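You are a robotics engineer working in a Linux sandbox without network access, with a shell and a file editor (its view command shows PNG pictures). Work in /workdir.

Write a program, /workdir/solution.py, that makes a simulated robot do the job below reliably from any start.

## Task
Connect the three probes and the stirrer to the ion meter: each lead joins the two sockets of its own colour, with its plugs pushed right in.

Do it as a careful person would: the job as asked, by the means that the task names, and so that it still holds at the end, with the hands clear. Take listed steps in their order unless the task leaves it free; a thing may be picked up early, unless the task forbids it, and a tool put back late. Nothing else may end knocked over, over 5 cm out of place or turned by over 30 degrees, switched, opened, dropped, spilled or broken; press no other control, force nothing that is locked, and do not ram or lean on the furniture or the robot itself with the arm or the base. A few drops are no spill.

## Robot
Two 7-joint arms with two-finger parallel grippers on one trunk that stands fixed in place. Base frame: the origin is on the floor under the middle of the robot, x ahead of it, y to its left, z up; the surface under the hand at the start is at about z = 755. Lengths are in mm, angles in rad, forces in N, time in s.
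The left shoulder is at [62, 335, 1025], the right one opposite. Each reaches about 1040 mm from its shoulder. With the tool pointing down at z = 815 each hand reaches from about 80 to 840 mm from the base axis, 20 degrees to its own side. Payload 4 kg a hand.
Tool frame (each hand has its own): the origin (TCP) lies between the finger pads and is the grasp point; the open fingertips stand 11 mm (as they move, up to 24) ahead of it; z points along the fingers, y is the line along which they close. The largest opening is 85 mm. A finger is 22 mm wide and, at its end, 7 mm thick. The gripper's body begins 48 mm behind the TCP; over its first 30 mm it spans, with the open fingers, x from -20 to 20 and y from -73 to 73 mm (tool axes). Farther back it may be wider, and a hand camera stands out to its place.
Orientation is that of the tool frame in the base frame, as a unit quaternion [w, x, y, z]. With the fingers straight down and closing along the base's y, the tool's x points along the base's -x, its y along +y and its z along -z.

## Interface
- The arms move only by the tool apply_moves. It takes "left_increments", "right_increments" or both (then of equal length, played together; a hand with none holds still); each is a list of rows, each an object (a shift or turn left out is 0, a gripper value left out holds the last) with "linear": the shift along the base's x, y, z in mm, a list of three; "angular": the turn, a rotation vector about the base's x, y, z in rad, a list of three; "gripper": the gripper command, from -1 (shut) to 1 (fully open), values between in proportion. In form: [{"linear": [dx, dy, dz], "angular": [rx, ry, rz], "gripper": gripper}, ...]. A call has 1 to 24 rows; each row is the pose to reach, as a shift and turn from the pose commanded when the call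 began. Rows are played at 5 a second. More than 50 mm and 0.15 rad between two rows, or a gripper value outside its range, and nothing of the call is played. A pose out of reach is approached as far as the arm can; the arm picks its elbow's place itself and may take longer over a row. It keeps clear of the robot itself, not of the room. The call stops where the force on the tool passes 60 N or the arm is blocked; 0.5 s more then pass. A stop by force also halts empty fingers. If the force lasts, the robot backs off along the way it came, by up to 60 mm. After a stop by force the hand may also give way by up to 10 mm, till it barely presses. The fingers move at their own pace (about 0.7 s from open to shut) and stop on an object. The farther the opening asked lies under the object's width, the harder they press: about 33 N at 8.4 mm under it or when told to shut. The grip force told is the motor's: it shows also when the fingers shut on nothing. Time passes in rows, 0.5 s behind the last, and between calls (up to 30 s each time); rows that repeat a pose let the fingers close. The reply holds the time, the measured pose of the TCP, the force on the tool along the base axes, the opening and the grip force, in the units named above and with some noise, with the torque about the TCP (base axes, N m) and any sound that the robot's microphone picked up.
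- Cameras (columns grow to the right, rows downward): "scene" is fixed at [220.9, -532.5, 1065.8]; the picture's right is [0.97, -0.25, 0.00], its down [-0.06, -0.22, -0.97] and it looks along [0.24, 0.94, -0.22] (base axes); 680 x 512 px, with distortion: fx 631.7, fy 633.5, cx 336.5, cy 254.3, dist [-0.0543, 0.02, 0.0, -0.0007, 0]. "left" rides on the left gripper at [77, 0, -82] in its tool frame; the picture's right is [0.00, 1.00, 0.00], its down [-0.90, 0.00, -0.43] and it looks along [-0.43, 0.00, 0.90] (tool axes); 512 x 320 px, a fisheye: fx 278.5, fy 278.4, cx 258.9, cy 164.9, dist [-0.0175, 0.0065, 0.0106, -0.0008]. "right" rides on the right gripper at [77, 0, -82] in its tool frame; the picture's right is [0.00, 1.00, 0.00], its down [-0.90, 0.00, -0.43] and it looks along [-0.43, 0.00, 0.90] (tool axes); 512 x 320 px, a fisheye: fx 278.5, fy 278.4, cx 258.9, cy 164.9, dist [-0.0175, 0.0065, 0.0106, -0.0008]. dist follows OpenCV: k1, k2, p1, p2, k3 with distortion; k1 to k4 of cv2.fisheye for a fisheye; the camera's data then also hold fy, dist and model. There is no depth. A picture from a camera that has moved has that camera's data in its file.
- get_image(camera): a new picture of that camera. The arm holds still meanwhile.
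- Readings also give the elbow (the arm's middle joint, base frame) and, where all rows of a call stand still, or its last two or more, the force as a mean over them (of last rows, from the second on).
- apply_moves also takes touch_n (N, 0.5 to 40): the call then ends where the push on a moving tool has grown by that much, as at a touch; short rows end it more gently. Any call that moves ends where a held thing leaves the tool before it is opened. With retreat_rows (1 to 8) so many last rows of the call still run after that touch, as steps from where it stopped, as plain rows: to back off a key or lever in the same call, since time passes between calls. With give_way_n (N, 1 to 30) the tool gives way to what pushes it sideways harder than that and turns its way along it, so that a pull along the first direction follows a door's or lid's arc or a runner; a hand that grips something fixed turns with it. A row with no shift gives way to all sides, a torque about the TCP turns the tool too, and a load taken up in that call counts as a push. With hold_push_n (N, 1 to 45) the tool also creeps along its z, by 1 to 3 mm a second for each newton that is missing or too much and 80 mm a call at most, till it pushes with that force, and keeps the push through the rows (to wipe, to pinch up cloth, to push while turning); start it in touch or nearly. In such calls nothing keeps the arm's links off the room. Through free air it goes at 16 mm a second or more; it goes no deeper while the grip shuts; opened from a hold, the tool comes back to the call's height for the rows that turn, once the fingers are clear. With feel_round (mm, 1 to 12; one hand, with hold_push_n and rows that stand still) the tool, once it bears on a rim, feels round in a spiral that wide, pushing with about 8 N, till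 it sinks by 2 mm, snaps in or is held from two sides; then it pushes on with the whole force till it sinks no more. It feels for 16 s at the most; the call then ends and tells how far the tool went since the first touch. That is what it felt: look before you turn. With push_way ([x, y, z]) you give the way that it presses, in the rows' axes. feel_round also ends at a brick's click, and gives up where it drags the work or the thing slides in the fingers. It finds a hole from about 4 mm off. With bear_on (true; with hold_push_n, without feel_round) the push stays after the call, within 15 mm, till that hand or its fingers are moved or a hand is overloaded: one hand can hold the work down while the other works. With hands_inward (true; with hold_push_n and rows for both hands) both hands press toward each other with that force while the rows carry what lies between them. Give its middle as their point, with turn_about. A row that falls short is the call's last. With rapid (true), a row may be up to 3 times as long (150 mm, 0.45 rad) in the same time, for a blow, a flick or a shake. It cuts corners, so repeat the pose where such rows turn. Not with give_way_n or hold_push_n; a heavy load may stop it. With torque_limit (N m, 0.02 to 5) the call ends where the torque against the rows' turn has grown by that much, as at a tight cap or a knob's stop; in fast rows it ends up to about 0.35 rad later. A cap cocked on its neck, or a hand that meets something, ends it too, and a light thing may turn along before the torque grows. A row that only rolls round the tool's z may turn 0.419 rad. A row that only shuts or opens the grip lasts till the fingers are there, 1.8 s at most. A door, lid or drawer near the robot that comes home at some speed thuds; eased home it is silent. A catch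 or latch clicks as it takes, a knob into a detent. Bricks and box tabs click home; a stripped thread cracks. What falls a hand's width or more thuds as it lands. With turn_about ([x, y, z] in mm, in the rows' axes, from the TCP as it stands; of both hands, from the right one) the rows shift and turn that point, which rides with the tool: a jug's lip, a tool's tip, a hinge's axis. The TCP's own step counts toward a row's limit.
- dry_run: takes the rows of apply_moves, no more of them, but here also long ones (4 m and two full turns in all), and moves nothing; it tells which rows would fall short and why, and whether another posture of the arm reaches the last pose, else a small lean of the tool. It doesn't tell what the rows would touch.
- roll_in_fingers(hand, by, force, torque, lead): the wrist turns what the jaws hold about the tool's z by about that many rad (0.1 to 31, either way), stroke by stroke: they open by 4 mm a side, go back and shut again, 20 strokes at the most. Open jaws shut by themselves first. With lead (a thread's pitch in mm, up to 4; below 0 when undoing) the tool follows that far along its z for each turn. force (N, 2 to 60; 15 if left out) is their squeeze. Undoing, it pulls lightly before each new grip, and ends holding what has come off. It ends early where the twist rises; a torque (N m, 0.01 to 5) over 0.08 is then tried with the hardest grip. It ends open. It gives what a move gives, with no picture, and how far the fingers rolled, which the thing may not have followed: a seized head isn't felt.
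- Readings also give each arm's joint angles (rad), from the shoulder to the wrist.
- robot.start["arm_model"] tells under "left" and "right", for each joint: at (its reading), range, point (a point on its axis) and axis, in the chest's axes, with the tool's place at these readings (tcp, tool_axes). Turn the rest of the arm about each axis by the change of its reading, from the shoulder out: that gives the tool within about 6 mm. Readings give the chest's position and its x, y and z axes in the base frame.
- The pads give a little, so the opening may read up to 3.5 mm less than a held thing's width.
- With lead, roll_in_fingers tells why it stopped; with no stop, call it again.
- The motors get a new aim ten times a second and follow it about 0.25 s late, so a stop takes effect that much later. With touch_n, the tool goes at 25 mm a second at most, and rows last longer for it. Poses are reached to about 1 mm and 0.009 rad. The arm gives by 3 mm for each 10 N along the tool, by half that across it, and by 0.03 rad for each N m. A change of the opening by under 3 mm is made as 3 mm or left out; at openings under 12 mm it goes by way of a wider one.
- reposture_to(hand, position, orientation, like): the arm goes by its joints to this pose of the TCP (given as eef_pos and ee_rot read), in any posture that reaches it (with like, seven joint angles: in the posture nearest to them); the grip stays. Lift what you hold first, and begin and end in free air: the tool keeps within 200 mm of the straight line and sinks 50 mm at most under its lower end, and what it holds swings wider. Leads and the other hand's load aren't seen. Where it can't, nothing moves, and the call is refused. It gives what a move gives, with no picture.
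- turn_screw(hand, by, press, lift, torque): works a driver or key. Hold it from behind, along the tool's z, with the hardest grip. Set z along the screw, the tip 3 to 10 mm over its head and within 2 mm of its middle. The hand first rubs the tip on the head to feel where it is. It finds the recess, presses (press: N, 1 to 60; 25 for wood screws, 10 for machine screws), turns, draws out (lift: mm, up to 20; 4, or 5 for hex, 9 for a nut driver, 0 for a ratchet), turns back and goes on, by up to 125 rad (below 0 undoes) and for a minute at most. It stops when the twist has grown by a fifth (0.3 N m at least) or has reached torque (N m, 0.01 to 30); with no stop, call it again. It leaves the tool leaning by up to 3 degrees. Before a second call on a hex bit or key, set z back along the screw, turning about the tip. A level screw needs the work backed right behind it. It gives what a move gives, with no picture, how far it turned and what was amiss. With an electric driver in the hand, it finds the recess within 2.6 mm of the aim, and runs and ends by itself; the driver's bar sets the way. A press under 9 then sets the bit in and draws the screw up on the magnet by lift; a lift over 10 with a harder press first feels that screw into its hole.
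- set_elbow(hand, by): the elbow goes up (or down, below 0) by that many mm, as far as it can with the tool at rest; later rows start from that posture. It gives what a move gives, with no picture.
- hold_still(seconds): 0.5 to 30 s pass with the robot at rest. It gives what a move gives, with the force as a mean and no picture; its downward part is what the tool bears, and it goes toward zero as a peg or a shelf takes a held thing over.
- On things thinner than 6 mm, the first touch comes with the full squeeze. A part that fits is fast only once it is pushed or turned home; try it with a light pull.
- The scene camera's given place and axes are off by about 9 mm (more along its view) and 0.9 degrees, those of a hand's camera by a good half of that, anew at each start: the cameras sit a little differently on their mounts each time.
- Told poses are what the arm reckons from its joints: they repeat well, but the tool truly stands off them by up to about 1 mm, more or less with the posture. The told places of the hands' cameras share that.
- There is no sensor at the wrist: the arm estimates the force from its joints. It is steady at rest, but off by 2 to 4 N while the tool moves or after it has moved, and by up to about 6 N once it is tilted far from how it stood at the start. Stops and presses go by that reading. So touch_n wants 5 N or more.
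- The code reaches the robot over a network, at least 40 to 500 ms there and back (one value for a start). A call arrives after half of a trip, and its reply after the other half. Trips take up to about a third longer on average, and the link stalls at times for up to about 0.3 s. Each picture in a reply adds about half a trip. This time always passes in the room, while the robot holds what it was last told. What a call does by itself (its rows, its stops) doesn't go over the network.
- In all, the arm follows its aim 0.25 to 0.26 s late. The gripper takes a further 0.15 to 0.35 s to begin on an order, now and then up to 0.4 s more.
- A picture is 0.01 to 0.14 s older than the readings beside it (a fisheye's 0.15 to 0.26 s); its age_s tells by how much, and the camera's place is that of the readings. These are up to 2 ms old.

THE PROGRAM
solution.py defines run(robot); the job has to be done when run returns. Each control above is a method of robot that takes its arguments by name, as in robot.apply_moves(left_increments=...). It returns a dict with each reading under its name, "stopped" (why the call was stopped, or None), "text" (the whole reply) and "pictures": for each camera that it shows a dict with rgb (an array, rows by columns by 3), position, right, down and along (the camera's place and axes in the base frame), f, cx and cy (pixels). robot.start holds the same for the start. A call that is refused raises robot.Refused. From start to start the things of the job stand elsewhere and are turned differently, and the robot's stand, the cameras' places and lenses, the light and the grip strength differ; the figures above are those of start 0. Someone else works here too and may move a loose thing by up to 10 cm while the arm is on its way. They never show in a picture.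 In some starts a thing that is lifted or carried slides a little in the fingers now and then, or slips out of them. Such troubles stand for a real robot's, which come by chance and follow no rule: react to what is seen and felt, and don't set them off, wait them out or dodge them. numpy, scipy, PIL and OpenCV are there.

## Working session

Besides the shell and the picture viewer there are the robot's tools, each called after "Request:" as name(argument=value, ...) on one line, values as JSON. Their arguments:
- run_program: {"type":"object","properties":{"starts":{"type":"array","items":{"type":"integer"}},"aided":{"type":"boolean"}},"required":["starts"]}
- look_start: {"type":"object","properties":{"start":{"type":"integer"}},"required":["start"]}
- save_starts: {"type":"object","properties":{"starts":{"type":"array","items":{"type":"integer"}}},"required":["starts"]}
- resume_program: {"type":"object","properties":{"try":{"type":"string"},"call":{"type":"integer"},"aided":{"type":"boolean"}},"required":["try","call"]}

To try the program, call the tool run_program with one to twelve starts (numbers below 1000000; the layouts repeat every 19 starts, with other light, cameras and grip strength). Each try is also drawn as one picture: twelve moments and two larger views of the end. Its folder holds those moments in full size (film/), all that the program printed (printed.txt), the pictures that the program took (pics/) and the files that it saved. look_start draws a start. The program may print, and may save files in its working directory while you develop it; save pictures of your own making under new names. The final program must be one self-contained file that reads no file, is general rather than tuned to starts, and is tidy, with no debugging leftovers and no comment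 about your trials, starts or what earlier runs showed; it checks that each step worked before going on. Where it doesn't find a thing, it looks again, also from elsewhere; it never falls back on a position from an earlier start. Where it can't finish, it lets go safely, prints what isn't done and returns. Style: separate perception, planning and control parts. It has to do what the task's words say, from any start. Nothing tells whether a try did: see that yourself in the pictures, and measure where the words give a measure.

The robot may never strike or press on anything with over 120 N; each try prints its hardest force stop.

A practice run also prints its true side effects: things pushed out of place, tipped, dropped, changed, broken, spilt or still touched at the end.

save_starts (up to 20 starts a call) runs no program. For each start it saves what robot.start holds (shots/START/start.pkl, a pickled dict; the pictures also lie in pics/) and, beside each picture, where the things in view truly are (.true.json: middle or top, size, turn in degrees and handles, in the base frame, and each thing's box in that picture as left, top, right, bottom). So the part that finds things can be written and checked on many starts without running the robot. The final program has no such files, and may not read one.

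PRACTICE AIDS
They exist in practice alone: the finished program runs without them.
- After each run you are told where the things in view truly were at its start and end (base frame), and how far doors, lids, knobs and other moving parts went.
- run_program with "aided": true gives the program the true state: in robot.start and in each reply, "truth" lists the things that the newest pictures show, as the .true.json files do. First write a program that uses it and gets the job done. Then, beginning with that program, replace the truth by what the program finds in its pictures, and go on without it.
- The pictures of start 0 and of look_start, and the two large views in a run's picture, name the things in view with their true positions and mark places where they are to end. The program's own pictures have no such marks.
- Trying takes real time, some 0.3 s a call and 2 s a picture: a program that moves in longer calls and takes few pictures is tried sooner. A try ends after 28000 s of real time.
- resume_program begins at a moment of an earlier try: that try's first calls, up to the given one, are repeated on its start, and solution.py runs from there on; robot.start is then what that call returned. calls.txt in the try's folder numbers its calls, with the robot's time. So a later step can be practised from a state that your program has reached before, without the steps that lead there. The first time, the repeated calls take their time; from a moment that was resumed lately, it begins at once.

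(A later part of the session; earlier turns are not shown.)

```bash
mkdir -p /workdir/dev && cd /workdir/dev && cat > base.py <<'EOF'
import numpy as np, cv2, pickle, time
from scipy.spatial.transform import Rotation as Rot
np.set_printoptions(precision=2, suppress=True, linewidth=160)
def unit(v):
    v=np.asarray(v,float); return v/np.linalg.norm(v)
def q2R(q): return Rot.from_quat([q[1],q[2],q[3],q[0]]).as_matrix()
def R2q(R):
    q=Rot.from_matrix(R).as_quat(); return [float(q[3]),float(q[0]),float(q[1]),float(q[2])]
def rv(v): return Rot.from_rotvec(np.asarray(v,float)).as_matrix()
def toolR(yaw, tilt):
    """tool x heading yaw (deg); fingers lean toward +x heading by tilt (deg)"""
    a,t=np.radians(yaw),np.radians(tilt)
    h=np.array([np.cos(a),np.sin(a),0]); up=np.array([0,0,1.])
    z=h*np.sin(t)-up*np.cos(t); x=h*np.cos(t)+up*np.sin(t)
    return np.column_stack([x,np.cross(z,x),z])
CAMP=np.array([77,0,-82.]); CAMR=np.array([[0,1,0],[-.9026,0,-.4305],[-.4305,0,.9026]])
class Rig:
    def __init__(s,robot):
        s.r=robot; s.last=robot.start; s.log=[]; s.cmd={}
        for h in('left','right'): s.sync(h)
    def pose(s,h): return np.array(s.last[h+'_eef_pos']),q2R(s.last[h+'_ee_rot'])
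    def sync(s,h): s.cmd[h]=s.pose(h)
    def note(s,kind,rep):
        s.last=rep; s.log.append((kind,dict(rep))); return rep
    def path(s,h,p,R,step=40,astep=.12,n=None):
        p0,R0=s.cmd[h]; p=np.asarray(p,float); w=Rot.from_matrix(R@R0.T).as_rotvec()
        if n is None: n=int(max(1,np.ceil(np.linalg.norm(p-p0)/step),np.ceil(np.linalg.norm(w)/astep)))
        return [(p0+(p-p0)*k/n, rv(w*k/n)@R0) for k in range(1,n+1)]
    def play(s,paths,grip=None,**kw):
        n=max(len(v) for v in paths.values())
        paths={h:v+[v[-1]]*(n-len(v)) for h,v in paths.items()}
        for i in range(0,n,24):
            a={}
            for h,v in paths.items():
                p0,R0=s.cmd[h]; rows=[]
                for p,R in v[i:i+24]:
                    row={'linear':(p-p0).tolist(),'angular':Rot.from_matrix(R@R0.T).as_rotvec().tolist()}
                    if grip is not None and h in grip: row['gripper']=float(grip[h])
                    rows.append(row)
                a[h+'_increments']=rows; s.cmd[h]=v[i:i+24][-1]
            rep=s.note('move',s.r.apply_moves(**a,**kw))
            if rep['stopped'] or kw:
                print('  stopped:',rep['stopped'])
                for h in paths: s.sync(h)
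                if rep['stopped']: break
        return rep
    def go(s,h,p,R=None,grip=None,step=40,hold=0,**kw):
        R=s.cmd[h][1] if R is None else R
        pa=s.path(h,p,R,step); pa+= [pa[-1]]*hold
        rep=s.play({h:pa},None if grip is None else {h:grip},**kw)
        q,Q=s.pose(h)
        print(f"t={rep['time']:.1f} {h} at {q} err {q-p} {Rot.from_matrix(Q@R.T).magnitude():.3f} F {rep[h+'_contact_force']} open {rep[h+'_opening']} g {rep[h+'_gripper_force']} q {rep[h+'_joint angles']}")
        return rep
    def pic(s,c):
        return s.note('pic',s.r.get_image(camera=c))['pictures'][c]
    def save(s,name='log.pkl'): pickle.dump(s.log,open(name,'wb'))
def cam_pose(pos,R):
    """TCP place for the camera at pos"""
    return np.asarray(pos,float)-R@CAMP
EOF
cat > e1.py <<'EOF'
def run(robot):
    g=Rig(robot)
    t=time.time()
    r=g.go('left',[440,400,1050],toolR(180,0)); print(r['text']); print(r.keys(), r['pictures'].keys(), time.time()-t)
    print(r.get('truth'))
    g.pic('left'); print(g.last['text'])
    g.go('right',[350,-100,1100],toolR(180,0))
    # meter and stirrer from the front
    for p,yaw,tilt in [([480,250,950],180,-30),([530,150,860],180,-40),([540,130,820],170,-40),([520,200,860],150,-40),([540,350,860],180,-40),([560,340,830],190,-40),([600,390,990],180,-30),([640,390,975],180,0),([640,390,975],120,0)]:
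        g.go('left',p,toolR(yaw,tilt),hold=1); g.pic('left')
    g.go('left',[450,470,975],toolR(90,0),hold=1); g.pic('left')
    g.go('left',[421,440,830],toolR(90,30),hold=1); g.pic('left'); g.pic('scene')
    g.go('left',[421,440,830],toolR(90,30),hold=5,grip=-0.7); g.pic('left'); g.pic('scene')
    g.go('left',[450,300,900],toolR(180,0),hold=1); g.pic('left'); g.pic('scene')
    g.go('right',[400,60,920],toolR(90,60),hold=1); g.pic('right'); g.pic('scene')
    g.save()
EOF
cat base.py e1.py > ../solution.py
```

```text
(no output)
```

Request:
run_program(starts=[0], aided=true)

```text
start 0: the program ran to its end; ended at 43 s after 35 calls; force stops 0; side effects: none; picture: runs/003_start0/film.png
truly, at the start (base frame, mm): yellow lead middle [411.0, 228.0, 758.0]; yellow lead plug middle [406.0, -14.0, 761.0], turned -1.0 degrees; yellow lead plug middle [421.0, 470.0, 761.0], turned -2.0 degrees; blue lead middle [462.0, 272.0, 758.0]; blue lead plug middle [455.0, 30.0, 761.0], turned -2.0 degrees; blue lead plug middle [473.0, 513.0, 761.0], turned -2.0 degrees; red lead middle [526.0, 190.0, 759.0]; red lead plug middle [527.0, -49.0, 761.0], turned 2.0 degrees; red lead plug middle [533.0, 428.0, 761.0], turned -9.0 degrees; green lead middle [506.0, 245.0, 758.0]; green lead plug middle [510.0, 6.0, 761.0], turned 10.0 degrees; green lead plug middle [520.0, 486.0, 761.0], turned -2.0 degrees; autosampler drawer middle [653.0, -152.0, 959.0], slid to 0.0 (shut 0.0, open 150.0); liquid chromatograph pump key middle [576.0, -120.0, 838.0], slid to -0.0 (shut 0.0, open 3.0); liquid chromatograph power switch middle [575.0, -60.0, 809.0], turned to 24.0 degrees (shut 0.0, open 24.0); liquid chromatograph prime key middle [576.0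, -170.0, 838.0], slid to -0.0 (shut 0.0, open 3.0)
truly, at the end (base frame, mm): yellow lead middle [411.0, 228.0, 758.0]; yellow lead plug middle [406.0, -14.0, 761.0], turned -1.0 degrees; yellow lead plug middle [421.0, 470.0, 761.0], turned -2.0 degrees; blue lead middle [462.0, 272.0, 758.0]; blue lead plug middle [455.0, 30.0, 761.0], turned -2.0 degrees; blue lead plug middle [473.0, 513.0, 761.0], turned -2.0 degrees; red lead middle [526.0, 190.0, 759.0]; red lead plug middle [527.0, -49.0, 761.0], turned 2.0 degrees; red lead plug middle [533.0, 428.0, 761.0], turned -9.0 degrees; green lead middle [506.0, 245.0, 758.0]; green lead plug middle [510.0, 6.0, 761.0], turned 10.0 degrees; green lead plug middle [520.0, 486.0, 761.0], turned -2.0 degrees; liquid chromatograph power switch middle [575.0, -60.0, 809.0], turned to 24.0 degrees (shut 0.0, open 24.0); probe stand middle [666.0, 397.0, 837.0], turned -83.0 degrees; liquid chromatograph pump key middle [576.0, -120.0, 838.0], slid to -0.0 (shut 0.0, open 3.0); liquid chromatograph prime key middle [576.0, -170.0, 838.0], slid to -0.0 (shut 0.0, open 3.0)
truly, parts that move: autosampler drawer slides from 0 (shut) to 150 (open) mm: 0 at the start, 0 to 0 on the way, 0 at the end; liquid chromatograph pump key slides from 0 (shut) to 3 (open) mm: -0 at the start, -0 to -0 on the way, -0 at the end; liquid chromatograph power switch turns from 0 (shut) to 24 (open) degrees: 24 at the start, 24 to 24 on the way, 24 at the end; liquid chromatograph prime key slides from 0 (shut) to 3 (open) mm: -0 at the start, -0 to -0 on the way, -0 at the end; column cabinet drawer slides from 0 (shut) to 360 (open) mm: 0 at the start, 0 to 0 on the way, 0 at the end
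{'name': 'liquid chromatograph power switch', 'centre': [575.0, -60.0, 809.0], 'handles': [[571.0, -60.0, 809.0]], 'moves': 'turns', 'axis': [0.0, 1.0, 0.0], 'pivot': [577.0, -60.0, 808.0], 'now': 24.0, 'shut_open': [0.0, 24.0]}]
taken
t=2.9 right at [ 349.5 -100.2 1100. ] err [-0.5 -0.2  0. ] 0.004 F [1.3, 0.7, 0.7] open 85.2 g 0.2 q [0.726, 0.131, 0.07, 1.543, -0.012, 1.464, 2.487]
t=5.4 left at [479.5 249.8 949.5] err [-0.5 -0.2 -0.5] 0.003 F [-1.8, 0.6, -1.1] open 85.2 g 0.0 q [1.253, 0.211, 1.133, 2.257, -0.36, 0.291, -3.005]
t=7.6 left at [529.7 149.5 859.4] err [-0.3 -0.5 -0.6] 0.002 F [-0.8, 2.0, -1.7] open 85.2 g 0.0 q [0.794, 0.531, 0.278, 2.253, -0.815, -0.319, -2.878]
t=9.4 left at [539.9 129.6 820. ] err [-0.1 -0.4  0. ] 0.004 F [-2.4, 2.4, -2.3] open 85.2 g 0.0 q [0.492, 0.644, -0.047, 2.25, -0.565, -0.487, -2.889]
t=11.5 left at [520.  199.7 860. ] err [ 0.  -0.3  0. ] 0.001 F [-0.9, 1.6, -3.5] open 85.2 g 0.1 q [-0.304, 0.559, -0.539, 2.342, 0.028, -0.339, -2.721]
t=13.9 left at [539.6 350.2 860.4] err [-0.4  0.2  0.4] 0.004 F [-2.0, 3.2, -1.2] open 85.2 g 0.1 q [-0.403, 0.522, -0.426, 2.368, -0.33, -0.436, -2.686]
t=15.7 left at [559.6 340.5 829.9] err [-0.4  0.5 -0.1] 0.002 F [-2.2, 1.3, -2.8] open 85.2 g 0.1 q [-0.162, 0.627, -0.319, 2.32, -0.607, -0.578, -2.702]
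t=18.3 left at [600.  390.1 989.9] err [ 0.   0.1 -0.1] 0.003 F [-1.8, 1.8, -3.5] open 85.2 g 0.2 q [0.229, 0.318, 0.503, 1.848, -0.508, 0.548, -2.552]
t=20.7 left at [639.9 389.8 974.7] err [-0.1 -0.2 -0.3] 0.007 F [-0.9, 0.6, 2.6] open 85.2 g 0.0 q [0.155, 0.747, 0.567, 1.061, -0.374, 1.431, -2.801]
t=23.9 left at [640.1 389.9 975.5] err [ 0.1 -0.1  0.5] 0.005 F [0.9, 1.8, 0.1] open 85.2 g 0.1 q [0.054, 0.719, 0.339, 1.056, -0.218, 1.4, -1.848]
t=26.4 left at [449.5 469.9 975.2] err [-0.5 -0.1  0.2] 0.005 F [-0.2, 0.1, -0.9] open 85.2 g 0.1 q [-0.145, 0.318, 0.271, 1.723, -0.094, 1.11, -1.126]
t=28.8 left at [421.2 440.1 829.9] err [ 0.2  0.1 -0.1] 0.002 F [-1.4, 0.4, 1.2] open 85.2 g 0.0 q [0.529, 0.614, 0.565, 2.135, 0.421, 0.536, -1.986]
t=32.5 left at [421.1 440.2 829.9] err [ 0.1  0.2 -0.1] 0.002 F [-1.3, 0.6, 1.3] open 13.2 g 0.0 q [0.527, 0.614, 0.565, 2.135, 0.419, 0.536, -1.984]
t=37.2 left at [450.1 300.6 900.1] err [0.1 0.6 0.1] 0.003 F [-0.9, 0.9, 0.0] open 13.2 g 0.1 q [0.588, 0.428, 0.702, 1.934, -0.351, 0.901, -2.85]
t=42.1 right at [400.1  60.7 920.1] err [0.1 0.7 0.1] 0.002 F [1.0, -1.4, 3.4] open 85.2 g 0.1 q [0.37, 0.621, 0.037, 2.143, -1.682, 0.983, 2.704]
```

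```bash
cd /workdir; ls runs/003_start0 runs/003_start0/pics runs/003_start0/film; head -c 2500 runs/003_start0/printed.txt; cat runs/003_start0/calls.txt | head -5
cat > dev/mont.py <<'EOF'
import sys, cv2, numpy as np, glob
# mont.py out scale cols files...
out,sc,cols=sys.argv[1],float(sys.argv[2]),int(sys.argv[3])
ims=[]
for f in sys.argv[4:]:
    im=cv2.imread(f)
    if im.shape[1]!=512 : im=cv2.resize(im,(425,320),interpolation=cv2.INTER_AREA); im=np.pad(im,((0,0),(0,87),(0,0)))
    im=cv2.resize(im,None,fx=sc,fy=sc,interpolation=cv2.INTER_CUBIC)
    cv2.putText(im,f.split('/')[-1][:-4],(4,16),0,0.55,(255,0,255),2); ims.append(im)
while len(ims)%cols: ims.append(np.zeros_like(ims[0]))
cv2.imwrite(out,np.vstack([np.hstack(ims[i:i+cols]) for i in range(0,len(ims),cols)]))
EOF
python3 dev/mont.py v/a.png 1.2 3 $(ls runs/003_start0/pics/*left.png | tail -n +3)
```

```text
runs/003_start0:
calls.txt
film
film.png
log.pkl
pics
printed.txt
solution.py

runs/003_start0/film:
00_0s.png
01_5s.png
02_11s.png
03_18s.png
04_24s.png
05_29s.png
06_29s.png
07_29s.png
08_33s.png
09_38s.png
10_43s.png
11_43s.png

runs/003_start0/pics:
000_left.json
000_left.png
000_right.json
000_right.png
000_scene.json
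000_scene.png
002_left.json
002_left.png
006_left.json
006_left.png
008_left.json
008_left.png
010_left.json
010_left.png
013_left.json
013_left.png
015_left.json
015_left.png
017_left.json
017_left.png
020_left.json
020_left.png
022_left.json
022_left.png
025_left.json
025_left.png
027_left.json
027_left.png
029_left.json
029_left.png
031_scene.json
031_scene.png
033_left.json
033_left.png
034_scene.json
034_scene.png
036_left.json
036_left.png
037_scene.json
037_scene.png
039_right.json
039_right.png
040_scene.json
040_scene.png
t=1.1 left at [ 439.9  399.7 1050.5] err [-0.1 -0.3  0.5] 0.002 F [0.7, 0.2, 0.4] open 85.2 g 0.1 q [0.396, 0.22, 0.728, 1.646, -0.148, 1.333, -2.787]
time: 1.1
left_eef_pos: [439.9, 399.7, 1050.5]
left_ee_rot: [0.0, 0.0, 1.0, 0.001]
left_contact_force: [0.7, 0.2, 0.4]
left_wrist_torque: [0.02, 0.15, -0.03]
left_opening: 85.2
left_gripper_force: 0.1
left_joint angles: [0.396, 0.22, 0.728, 1.646, -0.148, 1.333, -2.787]
left_elbow: [151.0, 300.1, 1434.9]
right_eef_pos: [375.9, 16.3, 1107.6]
right_ee_rot: [0.0, 0.0, 1.0, 0.0]
right_contact_force: [0.6, -0.5, 0.0]
right_wrist_torque: [0.08, 0.08, -0.04]
right_opening: 85.2
right_gripper_force: 0.2
right_joint angles: [0.866, 0.375, 0.059, 1.194, -0.021, 1.574, 2.332]
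right_elbow: [164.1, -216.0, 1416.0]
left joints allow a turn about the tool's z of: [6.109, -1.047]
chest position: [0.3, 0.1, 1025.0]
chest axes: [[1.0, 0.0, -0.0001], [0.0, 1.0, 0.0], [0.0001, 0.0, 1.0]]
dict_keys(['stopped', 'text', 'time', 'left_eef_pos', 'left_ee_rot', 'left_contact_force', 'left_wrist_torque', 'left_opening', 'left_gripper_force', 'left_joint angles', 'left_elbow', 'right_eef_pos', 'right_ee_rot', 'right_contact_force', 'right_wrist_torque', 'right_opening', 'right_gripper_force', 'right_joint angles', 'right_elbow', "left joints allow a turn about the tool's z of", 'chest position', 'chest axes', 'truth', 'pictures']) dict_keys([]) 0.6006350517272949
[{'name': 'yellow lead', 'centre': [411.0, 228.0, 758.0], 'corners': [[406.0, 7.0, 761.0], [406.0, 7.0, 761.0], [420.0, 449.0, 761.0], [420.0, 449.0, 761.0]], 'top_z': 761.0}, {'name': 'yellow lead plug', 'centre': [406.0, -14.0, 761.0], 'size': [12.0, 12.0, 46.0], 'yaw': -1.0, 'tilt': 90, 'foot_top_z': [755.0, 767.0]}, {'name': 'yellow lead plug', 'centre': [421.0, 470.0, 761.0], 'size': [12.0, 12.0, 46.0], 'yaw': -2.0, 'tilt': 90, 'foot_top_z': [755.0, 767.0]}, {'name': 'blue lead', 'centre': [462.0, 272.0, 758.0], 'corners': [[456.0, 51.0, 761.0], [456.0, 51.0, 761.0], [472.0, 493.0, 761.0], [472.0, 493.0, 761.0]], 'top_z': 761.0}, {'name': 'blue lead plug', 'centre': [455.0, 30.0, 761.0], 'size': [12.0, 12.0, 46.0], 'yaw': -2.0, 'tilt': 90, 'foot_top_z': [755.0, 767.0]}, {'name': 'blue lead plug', 'centre': [473.0, 513.0, 761.0], 'size': [12.0, 12.0, 46.0], 'yaw': -2.0, 'tilt': 90, 'foot_top_z': [755.0, 767.0]}, {'name': 'red lead', 'centre': [526.0, 190.0, 759.0], 'corners': [[529.0, 408.0, 761.0], [528.0, -29.0, 761.0], [528.0, -29.0, 761.0], [529.0, 408.0, 761.0]], 'top1 1.1 s apply_moves
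2 1.4 s get_image
3 2.9 s apply_moves
4 5.4 s apply_moves
5 5.7 s get_image
```

View /workdir/v/a.png

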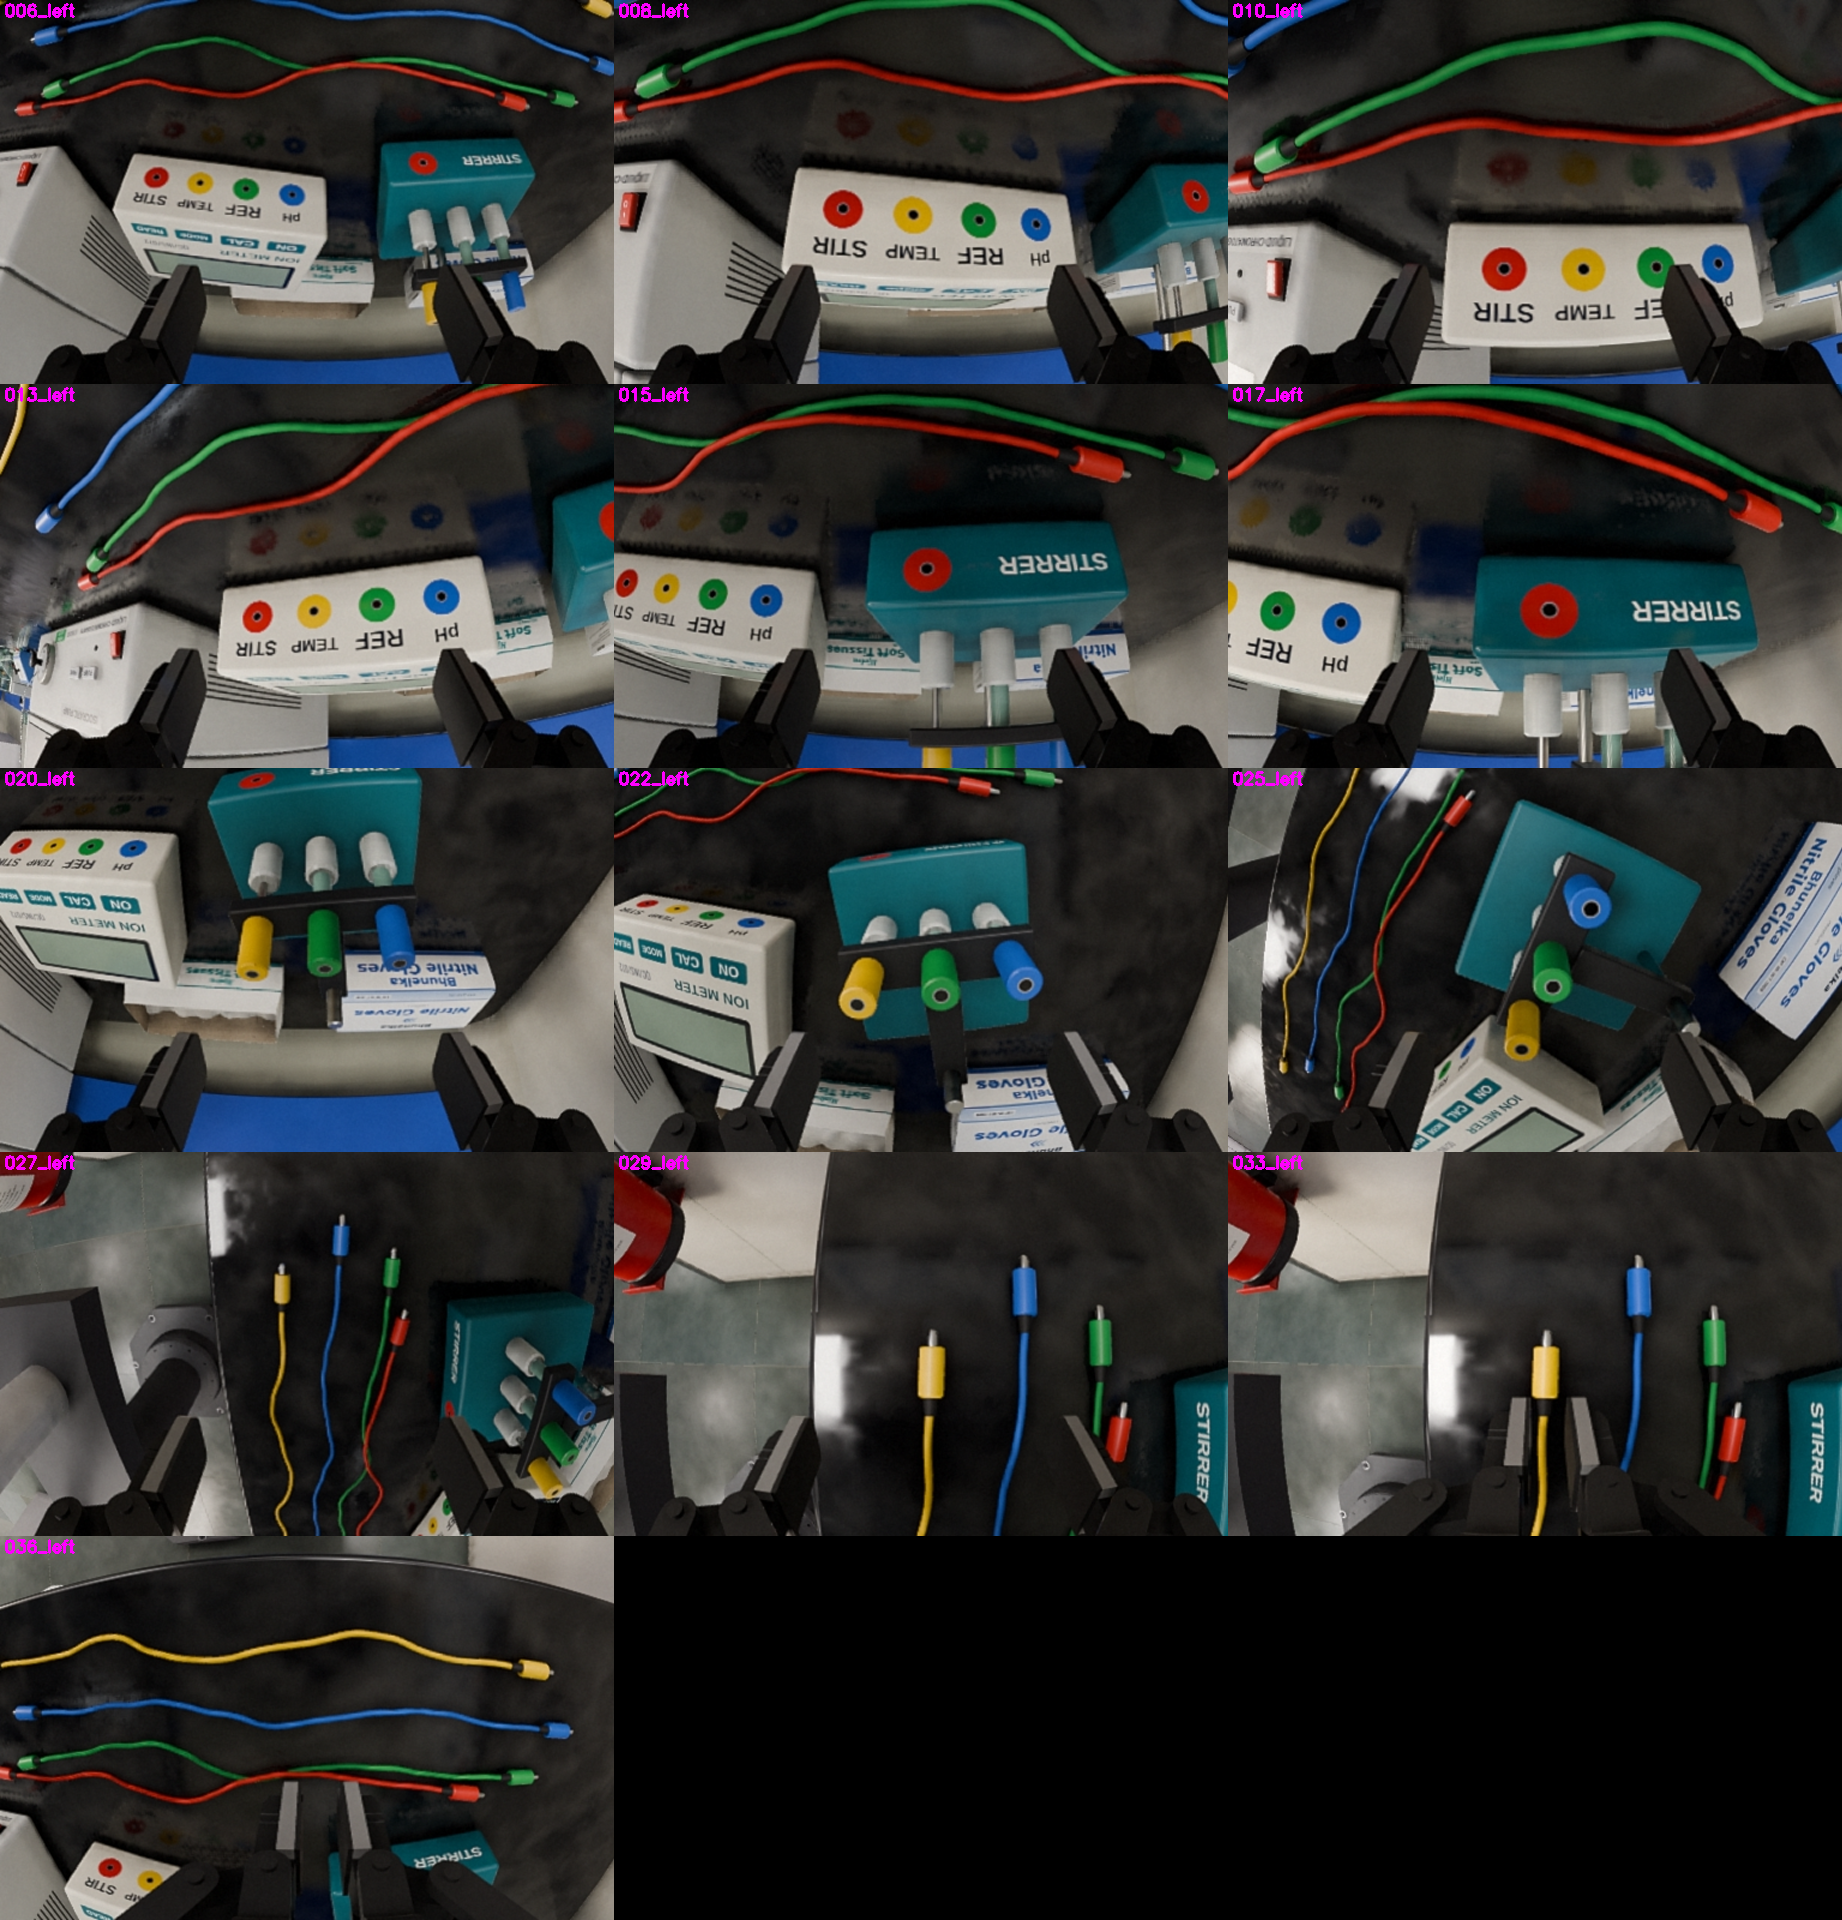

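```bash
cd /workdir; python3 -c "
import cv2, numpy as np
p='runs/003_start0/pics/'
a=cv2.resize(cv2.imread(p+'039_right.png')[:,100:420],None,fx=2.5,fy=2.5,interpolation=cv2.INTER_CUBIC)
b=cv2.resize(cv2.imread(p+'037_scene.png')[:320,180:500],None,fx=2.5,fy=2.5,interpolation=cv2.INTER_CUBIC)
c=cv2.resize(cv2.imread(p+'033_left.png')[70:270,200:400],None,fx=4,fy=4,interpolation=cv2.INTER_CUBIC)
d=cv2.resize(cv2.imread(p+'010_left.png')[140:340,200:400],(800,800),interpolation=cv2.INTER_CUBIC)
cv2.imwrite('v/a.png',np.vstack([np.hstack([a,b]),np.hstack([c,d])]))
"
```

```text
(no output)
```

View /workdir/v/a.png

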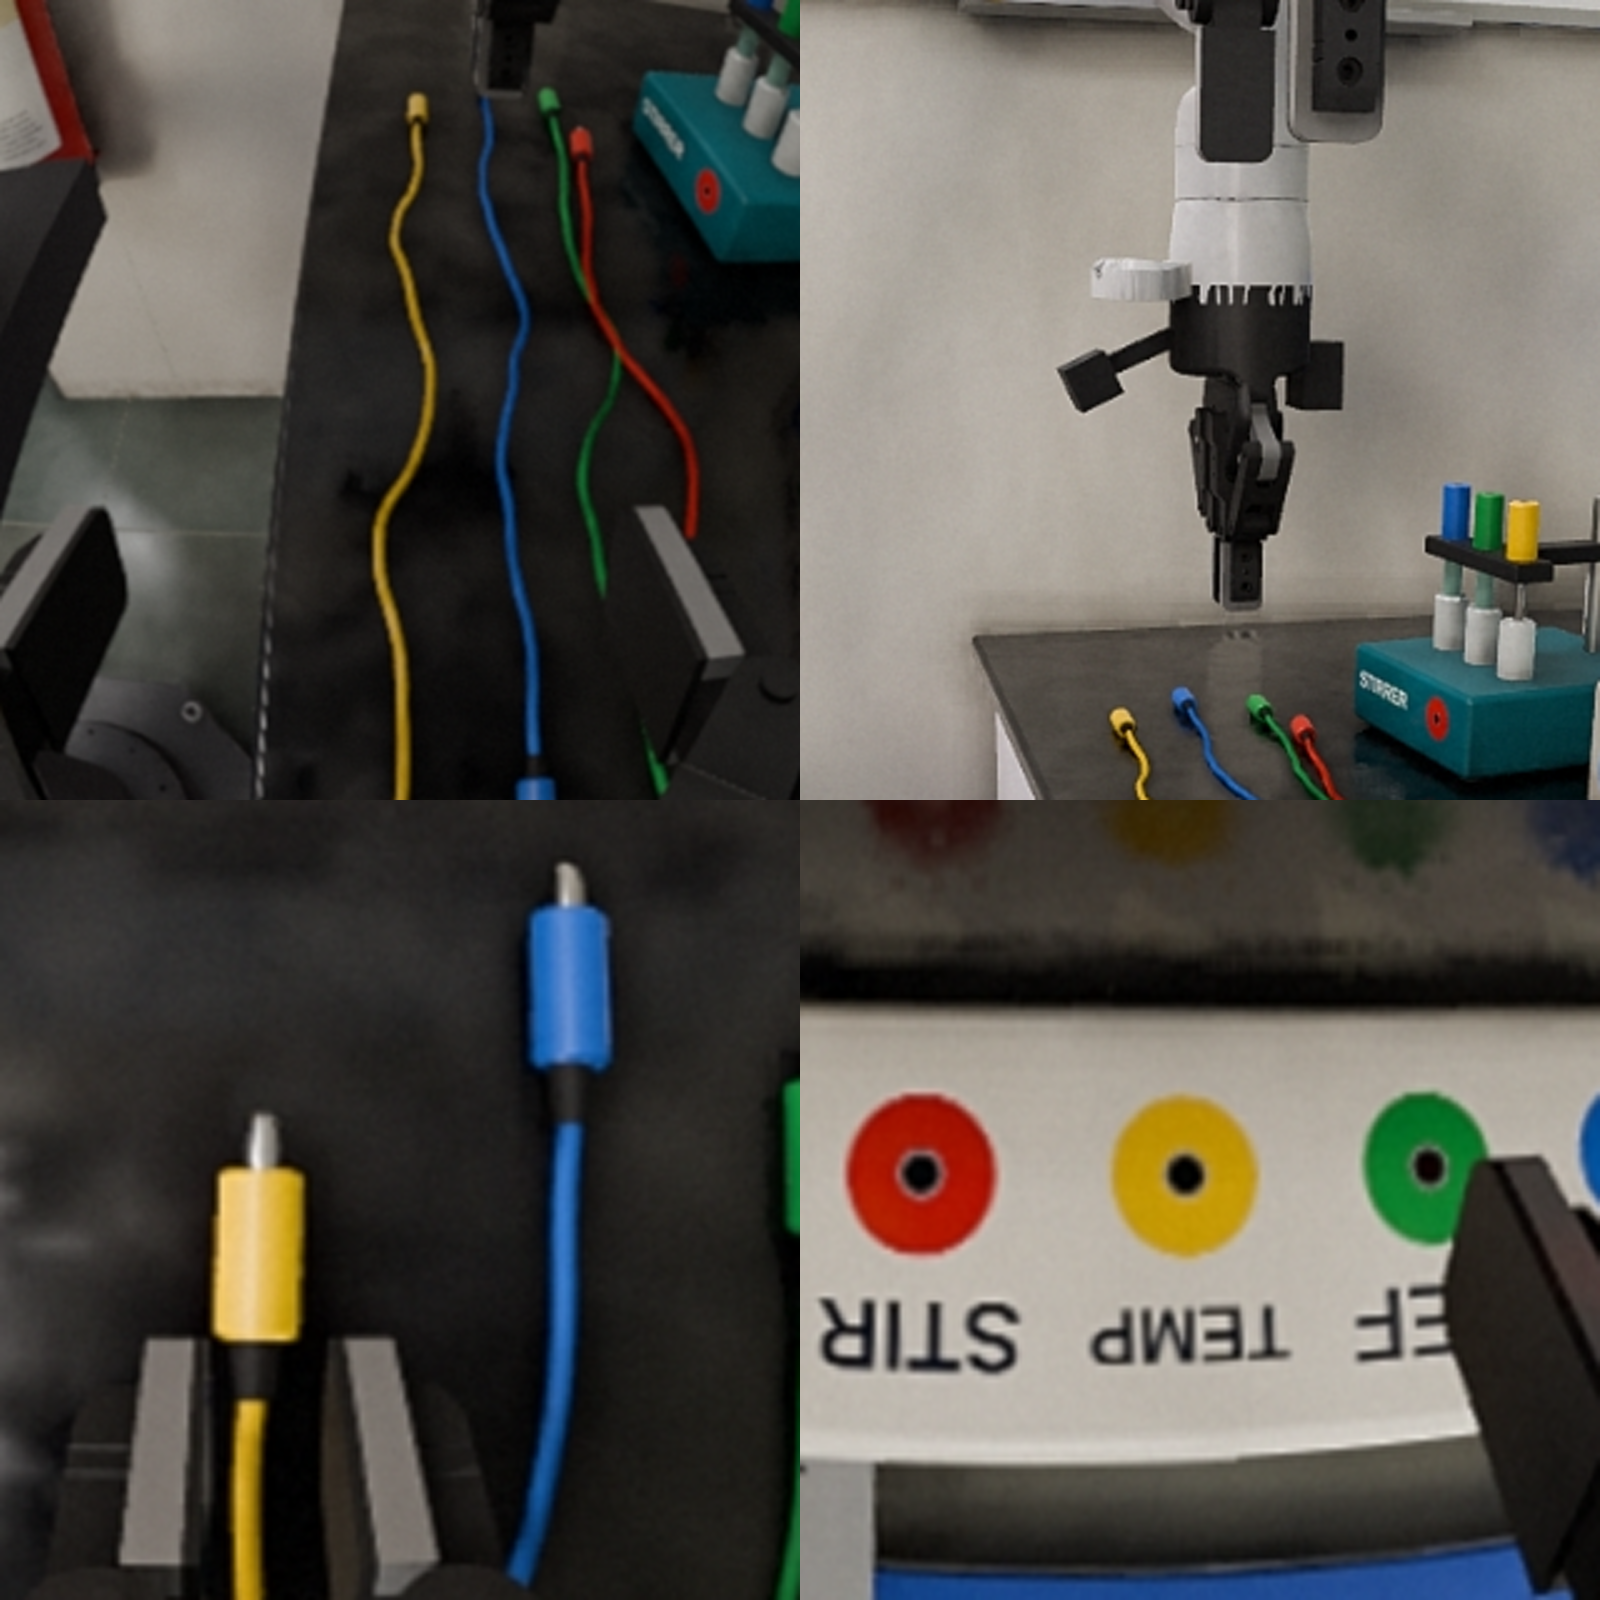

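```bash
cd /workdir/dev; cat > cam.py <<'EOF'
class Cam:
    def __init__(s,pic):
        s.p=np.array(pic['position'],float); s.R=np.array([pic['right'],pic['down'],pic['along']],float)
        u,_,vt=np.linalg.svd(s.R); s.R=u@vt
        s.f=np.array([pic['f'],pic.get('fy',pic['f'])]); s.c=np.array([pic['cx'],pic['cy']]); s.d=np.array(pic['dist'],float); s.fish=pic['model']=='fisheye'; s.rgb=pic['rgb']
    def proj(s,P):
        q=(np.asarray(P,float)-s.p)@s.R.T
        if s.fish:
            r=np.hypot(q[...,0],q[...,1])+1e-12; t=np.arctan2(r,q[...,2]); t2=t*t
            td=t*(1+t2*(s.d[0]+t2*(s.d[1]+t2*(s.d[2]+t2*s.d[3]))))
            return q[...,:2]*(td/r)[...,None]*s.f+s.c
        x=q[...,0]/q[...,2]; y=q[...,1]/q[...,2]; r2=x*x+y*y; k=1+r2*(s.d[0]+r2*(s.d[1]+r2*s.d[4]))
        return np.stack([x*k+2*s.d[2]*x*y+s.d[3]*(r2+2*x*x), y*k+s.d[2]*(r2+2*y*y)+2*s.d[3]*x*y],-1)*s.f+s.c
    def ray(s,uv):
        m=(np.asarray(uv,float)-s.c)/s.f; td=np.linalg.norm(m,axis=-1)+1e-12; t=td.copy()
        for _ in range(8):
            t2=t*t; t=td/(1+t2*(s.d[0]+t2*(s.d[1]+t2*(s.d[2]+t2*s.d[3]))))
        return np.concatenate([m*(np.sin(t)/td)[...,None],np.cos(t)[...,None]],-1)@s.R
def triang(ps,ds):
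    A=np.zeros((3,3));b=np.zeros(3)
    for p,d in zip(ps,ds):
        M=np.eye(3)-np.outer(d,d);A+=M;b+=M@p
    return np.linalg.solve(A,b)
EOF
cat > a1.py <<'EOF'
exec(open('base.py').read()); exec(open('cam.py').read())
from scipy.optimize import least_squares
log=pickle.load(open('../runs/003_start0/log.pkl','rb'))
V=[(Cam(r['pictures']['left']),np.array(r['left_eef_pos']),q2R(r['left_ee_rot']),r) for k,r in log if k=='pic' and 'left' in r['pictures']]
for c,p,R,r in V: print(R.T@(c.p-p), (c.R@R)[2], r['left_ee_rot'], r['pictures']['left']['age_s'])
# rough pixel positions from the montage (x1.2)
O={1:{'mr':(156,177),'my':(200,183),'mg':(246,188),'mb':(292,195),'sr':(422,163)},
2:{'mr':(843,209),'my':(912,214),'mg':(979,219),'mb':(1035,224),'sr':(1196,196)},
3:{'mr':(1504,268),'my':(1583,269),'mb':(1718,263)},
4:{'mr':(257,616),'my':(314,611),'mg':(376,604),'mb':(441,596)},
5:{'mr':(627,583),'my':(666,588),'mg':(713,594),'mb':(766,600),'sr':(927,568)},
6:{'mg':(1277,610),'mb':(1341,622),'sr':(1549,610)},
7:{'py':(253,973),'pg':(325,968),'pb':(399,964),'mb':(134,849),'mg':(91,846)},
8:{'py':(857,1004),'pg':(941,995),'pb':(1024,985)},
9:{'py':(1521,1049),'pg':(1553,986),'pb':(1591,908)}}
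obs=[]
for i,o in O.items():
    c=V[i][0]; g=c.rgb.astype(float).max(2)
    for n,(u,v) in o.items():
        u=(u%614+.5)/1.2-.5; v=(v%384+.5)/1.2-.5
        for it in range(3):
            yy,xx=np.mgrid[int(v)-5:int(v)+7,int(u)-5:int(u)+7]; w=g[yy,xx]; m=np.hypot(xx-u,yy-v)<4.5
            hi=np.percentile(w[m],85); lo=w[m].min(); ww=np.clip((hi+lo)/2+.2*(hi-lo)-w,0,None)*m
            u=(ww*xx).sum()/ww.sum(); v=(ww*yy).sum()/ww.sum()
        obs.append((i,n,np.array([u,v])))
names=sorted(set(n for _,n,_ in obs))
P0=np.array([triang([V[i][0].p for i,m,uv in obs if m==n],[V[i][0].ray(uv) for i,m,uv in obs if m==n]) for n in names]); print(names,P0)
import copy
def cams(x):
    out=[]
    for c,p,R,r in V:
        d=copy.copy(c); d.p=c.p+c.R.T@x[:3]; d.R=rv(x[3:6]).T@c.R; out.append(d)
    return out
def res(x):
    C=cams(x); P=x[6:].reshape(-1,3)
    return np.concatenate([C[i].proj(P[names.index(n)])-uv for i,n,uv in obs]+[x[:3]/5*.3,x[3:6]/.008*.3])
s=least_squares(res,np.r_[np.zeros(6),P0.ravel()],x_scale='jac')
print(s.x[:3],np.degrees(s.x[3:6])); P=s.x[6:].reshape(-1,3); print(dict(zip(names,P)))
print(np.sqrt(np.diag(np.linalg.inv(s.jac.T@s.jac)))[:9]*.3)
for (i,n,uv),r in zip(obs,s.fun[:-6].reshape(-1,2)): print(i,n,r,end='; ')
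D=dict(zip(names,P))
for a,b in[('mr','my'),('my','mg'),('mg','mb'),('py','pg'),('pg','pb'),('sr','pg')]: print(a,b,D[b]-D[a],np.linalg.norm((D[b]-D[a])[:2]))
pickle.dump((s.x[:6],D),open('cal0.pkl','wb'))
EOF
python3 a1.py
```

```text
Traceback (most recent call last):
  File "/workdir/dev/a1.py", line 4, in <module>
    V=[(Cam(r['pictures']['left']),np.array(r['left_eef_pos']),q2R(r['left_ee_rot']),r) for k,r in log if k=='pic' and 'left' in r['pictures']]
                                            ~^^^^^^^^^^^^^^^^
KeyError: 'left_eef_pos'
```

```bash
cd /workdir/dev; python3 - <<'EOF'
import pickle
log=pickle.load(open('../runs/003_start0/log.pkl','rb'))
print({k:v for k,v in log[1][1].items() if k not in('pictures','truth')})
print({k:v for k,v in log[1][1]['pictures']['left'].items() if k!='rgb'})
print(log[0][1]['left_eef_pos'],log[0][1]['left_ee_rot'])
for k,r in log:
    print(k,[t['name'] for t in r['truth'] if 'lead' not in t['name'] and 'chrom' not in t['name']], end=' ')
EOF
sed -i "s/^V=.*/V=[(Cam(r['pictures']['left']),np.array(log[j-1][1]['left_eef_pos']),q2R(log[j-1][1]['left_ee_rot']),r) for j,(k,r) in enumerate(log) if k=='pic' and 'left' in r['pictures']]/; s/, r\['left_ee_rot'\], r/, r/" a1.py; python3 a1.py
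```

```text
{'stopped': None, 'text': 'taken', 'taken': ''}
{'position': array([ 362.6,  401.2, 1130.6]), 'right': array([-3.0e-04,  1.0e+00,  1.4e-03]), 'down': array([ 9.027e-01, -3.000e-04,  4.303e-01]), 'along': array([ 0.4303,  0.0014, -0.9027]), 'f': 278.5, 'cx': 258.9, 'cy': 164.9, 'fy': 278.4, 'dist': array([-0.0175,  0.0065,  0.0106, -0.0008]), 'model': 'fisheye', 'age_s': 0.186}
[439.9, 399.7, 1050.5] [0.0, 0.0, 1.0, 0.001]
move ['probe stand', 'autosampler drawer'] pic ['probe stand', 'autosampler drawer'] move ['autosampler drawer', 'probe stand'] move ['probe stand', 'ion meter', 'autosampler drawer'] pic ['probe stand', 'ion meter', 'autosampler drawer'] move ['ion meter', 'column cabinet drawer'] pic ['ion meter', 'column cabinet drawer'] move ['ion meter', 'column cabinet drawer'] pic ['ion meter', 'column cabinet drawer'] move ['ion meter', 'probe stand', 'column cabinet drawer'] pic ['ion meter', 'probe stand', 'column cabinet drawer'] move ['probe stand', 'ion meter', 'autosampler drawer'] pic ['probe stand', 'ion meter', 'autosampler drawer'] move ['probe stand', 'ion meter', 'autosampler drawer'] pic ['probe stand', 'ion meter', 'autosampler drawer'] move ['probe stand', 'ion meter', 'autosampler drawer'] pic ['probe stand', 'ion meter', 'autosampler drawer'] move ['probe stand', 'ion meter', 'autosampler drawer'] pic ['probe stand', 'ion meter', 'autosampler drawer'] move ['probe stand', 'ion meter', 'autosampler drawer'] pic ['probe stand', 'ion meter', 'autosampler drawer'] move ['probe stand', 'autosampler drawer'] pic ['probe stand', 'autosampler drawer'] move ['probe stand', 'autosampler drawer'] pic ['probe stand', 'autosampler drawer'] pic ['probe stand', 'autosampler drawer'] move ['probe stand', 'autosampler drawer'] pic ['probe stand', 'autosampler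 drawer'] pic ['probe stand', 'autosampler drawer'] move ['probe stand', 'ion meter', 'autosampler drawer'] pic ['probe stand', 'ion meter', 'autosampler drawer'] pic ['probe stand', 'ion meter', 'autosampler drawer'] move ['probe stand'] pic ['probe stand'] pic ['probe stand'] [ 77.3    1.66 -80.1 ] [-0.43 -0.    0.9 ] 0.186
[ 77.24   1.49 -81.11] [-0.43  0.    0.9 ] 0.183
[ 77.67   1.   -81.17] [-0.43  0.    0.9 ] 0.178
[ 77.28   0.96 -80.94] [-0.43  0.    0.9 ] 0.175
[ 78.07   0.86 -81.09] [-0.43  0.    0.9 ] 0.177
[ 77.58   0.9  -80.86] [-0.43  0.    0.9 ] 0.192
[ 77.61   0.96 -80.49] [-0.43  0.    0.9 ] 0.2
[ 77.12   1.12 -80.93] [-0.43 -0.    0.9 ] 0.182
[ 77.39   1.31 -80.73] [-0.43  0.    0.9 ] 0.201
[ 77.57   0.14 -80.69] [-0.43  0.    0.9 ] 0.189
[ 77.71   0.22 -80.49] [-0.43 -0.    0.9 ] 0.188
[ 77.42  -0.34 -80.2 ] [-0.43 -0.    0.9 ] 0.187
[ 77.42  -0.24 -80.2 ] [-0.43 -0.    0.9 ] 0.185
[ 77.14   0.84 -80.46] [-0.43  0.    0.9 ] 0.199
['mb', 'mg', 'mr', 'my', 'pb', 'pg', 'py', 'sr'] [[641.6  232.85 790.43]
 [631.82 187.96 790.25]
 [612.69  97.95 790.01]
 [622.38 143.01 790.18]
 [638.02 438.09 920.86]
 [642.83 397.65 920.71]
 [648.17 357.7  920.78]
 [589.85 352.   790.72]]
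[-3.54 -1.27  2.5 ] [-0.11 -0.07 -0.11]
{'mb': array([643.47, 228.95, 788.44]), 'mg': array([633.71, 183.95, 788.36]), 'mr': array([613.82,  93.99, 788.51]), 'my': array([623.7 , 138.97, 788.49]), 'pb': array([636.17, 434.44, 919.89]), 'pg': array([640.76, 394.52, 919.92]), 'py': array([645.8 , 355.3 , 920.43]), 'sr': array([591.67, 348.24, 788.71])}
[0.25 0.32 0.3  0.   0.   0.   0.4  0.23 0.32]
1 mr [-0.13 -0.14]; 1 my [-0.04 -0.18]; 1 mg [-0.05 -0.19]; 1 mb [-0.05 -0.06]; 1 sr [ 0.02 -0.04]; 2 mr [0.04 0.05]; 2 my [0.02 0.04]; 2 mg [-0.15 -0.05]; 2 mb [-0.08  0.  ]; 2 sr [0.12 0.18]; 3 mr [ 0.04 -0.38]; 3 my [ 0.03 -0.37]; 3 mb [ 0.05 -0.32]; 4 mr [0.09 0.25]; 4 my [0.02 0.3 ]; 4 mg [0.08 0.28]; 4 mb [-0.03  0.34]; 5 mr [-0.13  0.29]; 5 my [-0.05  0.25]; 5 mg [0.06 0.16]; 5 mb [0.13 0.28]; 5 sr [0.14 0.15]; 6 mg [ 0.04 -0.07]; 6 mb [-0.06 -0.06]; 6 sr [-0.17 -0.23]; 7 py [0.18 0.13]; 7 pg [-0.25 -0.31]; 7 pb [-0.09  0.02]; 7 mb [ 0.09 -0.22]; 7 mg [ 0.12 -0.25]; 8 py [-0.18 -0.28]; 8 pg [ 0.6  -0.09]; 8 pb [-0.27  0.59]; 9 py [0.18 0.08]; 9 pg [0.01 0.51]; 9 pb [-0.29 -0.56]; mr my [ 9.88 44.98 -0.02] 46.04694094835541
my mg [10.01 44.98 -0.13] 46.083015872384586
mg mb [ 9.76 45.    0.09] 46.0498941069623
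py pg [-5.05 39.22 -0.51] 39.54147458443964
pg pb [-4.59 39.93 -0.03] 40.1908158736433
sr pg [ 49.09  46.27 131.21] 67.462786264487
```

```bash
cd /workdir/dev; cat > a2.py <<'EOF'
exec(open('base.py').read()); exec(open('cam.py').read())
import copy
log=pickle.load(open('../runs/003_start0/log.pkl','rb'))
V=[(Cam(r['pictures']['left']),np.array(log[j-1][1]['left_eef_pos']),q2R(log[j-1][1]['left_ee_rot']),r) for j,(k,r) in enumerate(log) if k=='pic' and 'left' in r['pictures']]
A=np.vstack([np.hstack([np.eye(3),R]) for c,p,R,r in V]); b=np.concatenate([c.p-p-R@CAMP for c,p,R,r in V])
x=np.linalg.lstsq(A,b,rcond=None)[0]; print(x, (A@x-b).reshape(-1,3).T)
print([t for k,r in log for t in r['truth'] if t['name']=='ion meter'][0])
x,D=pickle.load(open('cal0.pkl','rb'))
c=V[12][0]; c.p=c.p+c.R.T@x[:3]; c.R=rv(x[3:6]).T@c.R
def hit(u,v,z):
    d=c.ray([(u+.5)/4-.5+200,(v-800+.5)/4-.5+70]); return c.p+d*(z-c.p[2])/d[2]
for n,u,v,z in[('tip',263,1112,761),('front',261,1167,767),('rear',257,1341,767),('sleeve',252,1400,763),('L',215,1250,761),('R',303,1250,761),('pinL',249,1150,761),('pinR',279,1150,761),('cordL',234,1480,758),('cordR',261,1480,758)]: print(n,hit(u,v,z))
print(c.p)
EOF
python3 a2.py
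cat > e2.py <<'EOF'
def held(t,h=5.5,back=21.5):
    """plug front-face centre and axis in the tool frame"""
    t=np.radians(t); f=np.array([np.cos(t),0,np.sin(t)]); u=np.array([np.sin(t),0,-np.cos(t)])
    return np.array([-11,0,24.])+f*back+u*h, f
def run(robot):
    g=Rig(robot)
    g.go('left',[450,600,800],toolR(90,0),grip=-0.7,hold=2)
    g.go('left',[450,600,770],touch_n=5); r=g.note('h',robot.hold_still(seconds=.5)); print(r['text'])
    g.go('left',[450,600,800],toolR(90,25))
    g.go('left',[450,600,770],touch_n=5); r=g.note('h',robot.hold_still(seconds=.5)); print(r['left_eef_pos'],r['left_contact_force'])
    g.go('left',[450,600,820],toolR(90,25),grip=-.4)
    R=toolR(88,25); o,a=held(25); F=np.array([421.5,484,761.])
    p=F-R@o
    g.go('left',p+[0,0,30],R,hold=1); g.pic('left')
    g.go('left',p,R,hold=1,step=15); g.pic('left')
    g.go('left',p,R,hold=4,grip=-1); g.pic('left')
    g.go('left',p+[0,0,60],R,hold=1); g.pic('left')
    g.go('right',[400,0,1000],toolR(180,0))
    S=np.array([623.7,138.97,788.5]); n=unit([45,-9.9,0]); R=toolR(np.degrees(np.arctan2(n[1],n[0])),25)
    g.go('left',[450,300,900],toolR(45,25)); g.pic('scene')
    g.go('left',S-n*60-R@o+[0,0,30],R); g.pic('scene')
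    g.go('left',S-n*14-R@o,R,hold=1); g.pic('left'); g.pic('scene')
    for d in [11,9,7,5,3,1,-1,-3,-5]:
        g.go('left',S-n*d-R@o,R,hold=2)
        if d in(5,-5): g.pic('left')
    g.pic('scene')
    g.go('left',g.cmd['left'][0],R,hold=4,grip=-.4); g.pic('left')
    g.go('left',g.cmd['left'][0]+[-10,0,50],R); g.pic('left'); g.pic('scene')
    g.save()
EOF
cat base.py e2.py > ../solution.py
```

```text
[-0.4   0.86 -0.5  -0.15  0.27  0.96] [[ 0.05 -0.02  0.31 -0.26  0.14  0.04 -0.06 -0.22  0.14  0.06 -0.36  0.2   0.1  -0.11]
 [-0.53 -0.36  0.13  0.14 -0.13  0.23  0.21  0.01 -0.18  0.3  -0.01 -0.05 -0.05  0.29]
 [ 0.44 -0.37 -0.07 -0.15  0.25  0.11  0.41 -0.27 -0.2  -0.15  0.05 -0.06 -0.06  0.08]]
{'name': 'ion meter', 'centre': [712.0, 143.0, 794.0], 'size': [210.0, 170.0, 79.0], 'yaw': -102.0, 'tilt': 0, 'foot_top_z': [755.0, 834.0]}
tip [420.9 493.2 761. ]
front [420.49 483.9  767.  ]
rear [419.98 457.47 767.  ]
sleeve [419.31 447.96 763.  ]
L [413.43 471.35 761.  ]
R [427.23 471.4  761.  ]
pinL [418.7  487.14 761.  ]
pinR [423.44 487.16 761.  ]
cordL [416.54 434.24 758.  ]
cordR [420.88 434.25 758.  ]
[417.45 468.46 935.72]
```

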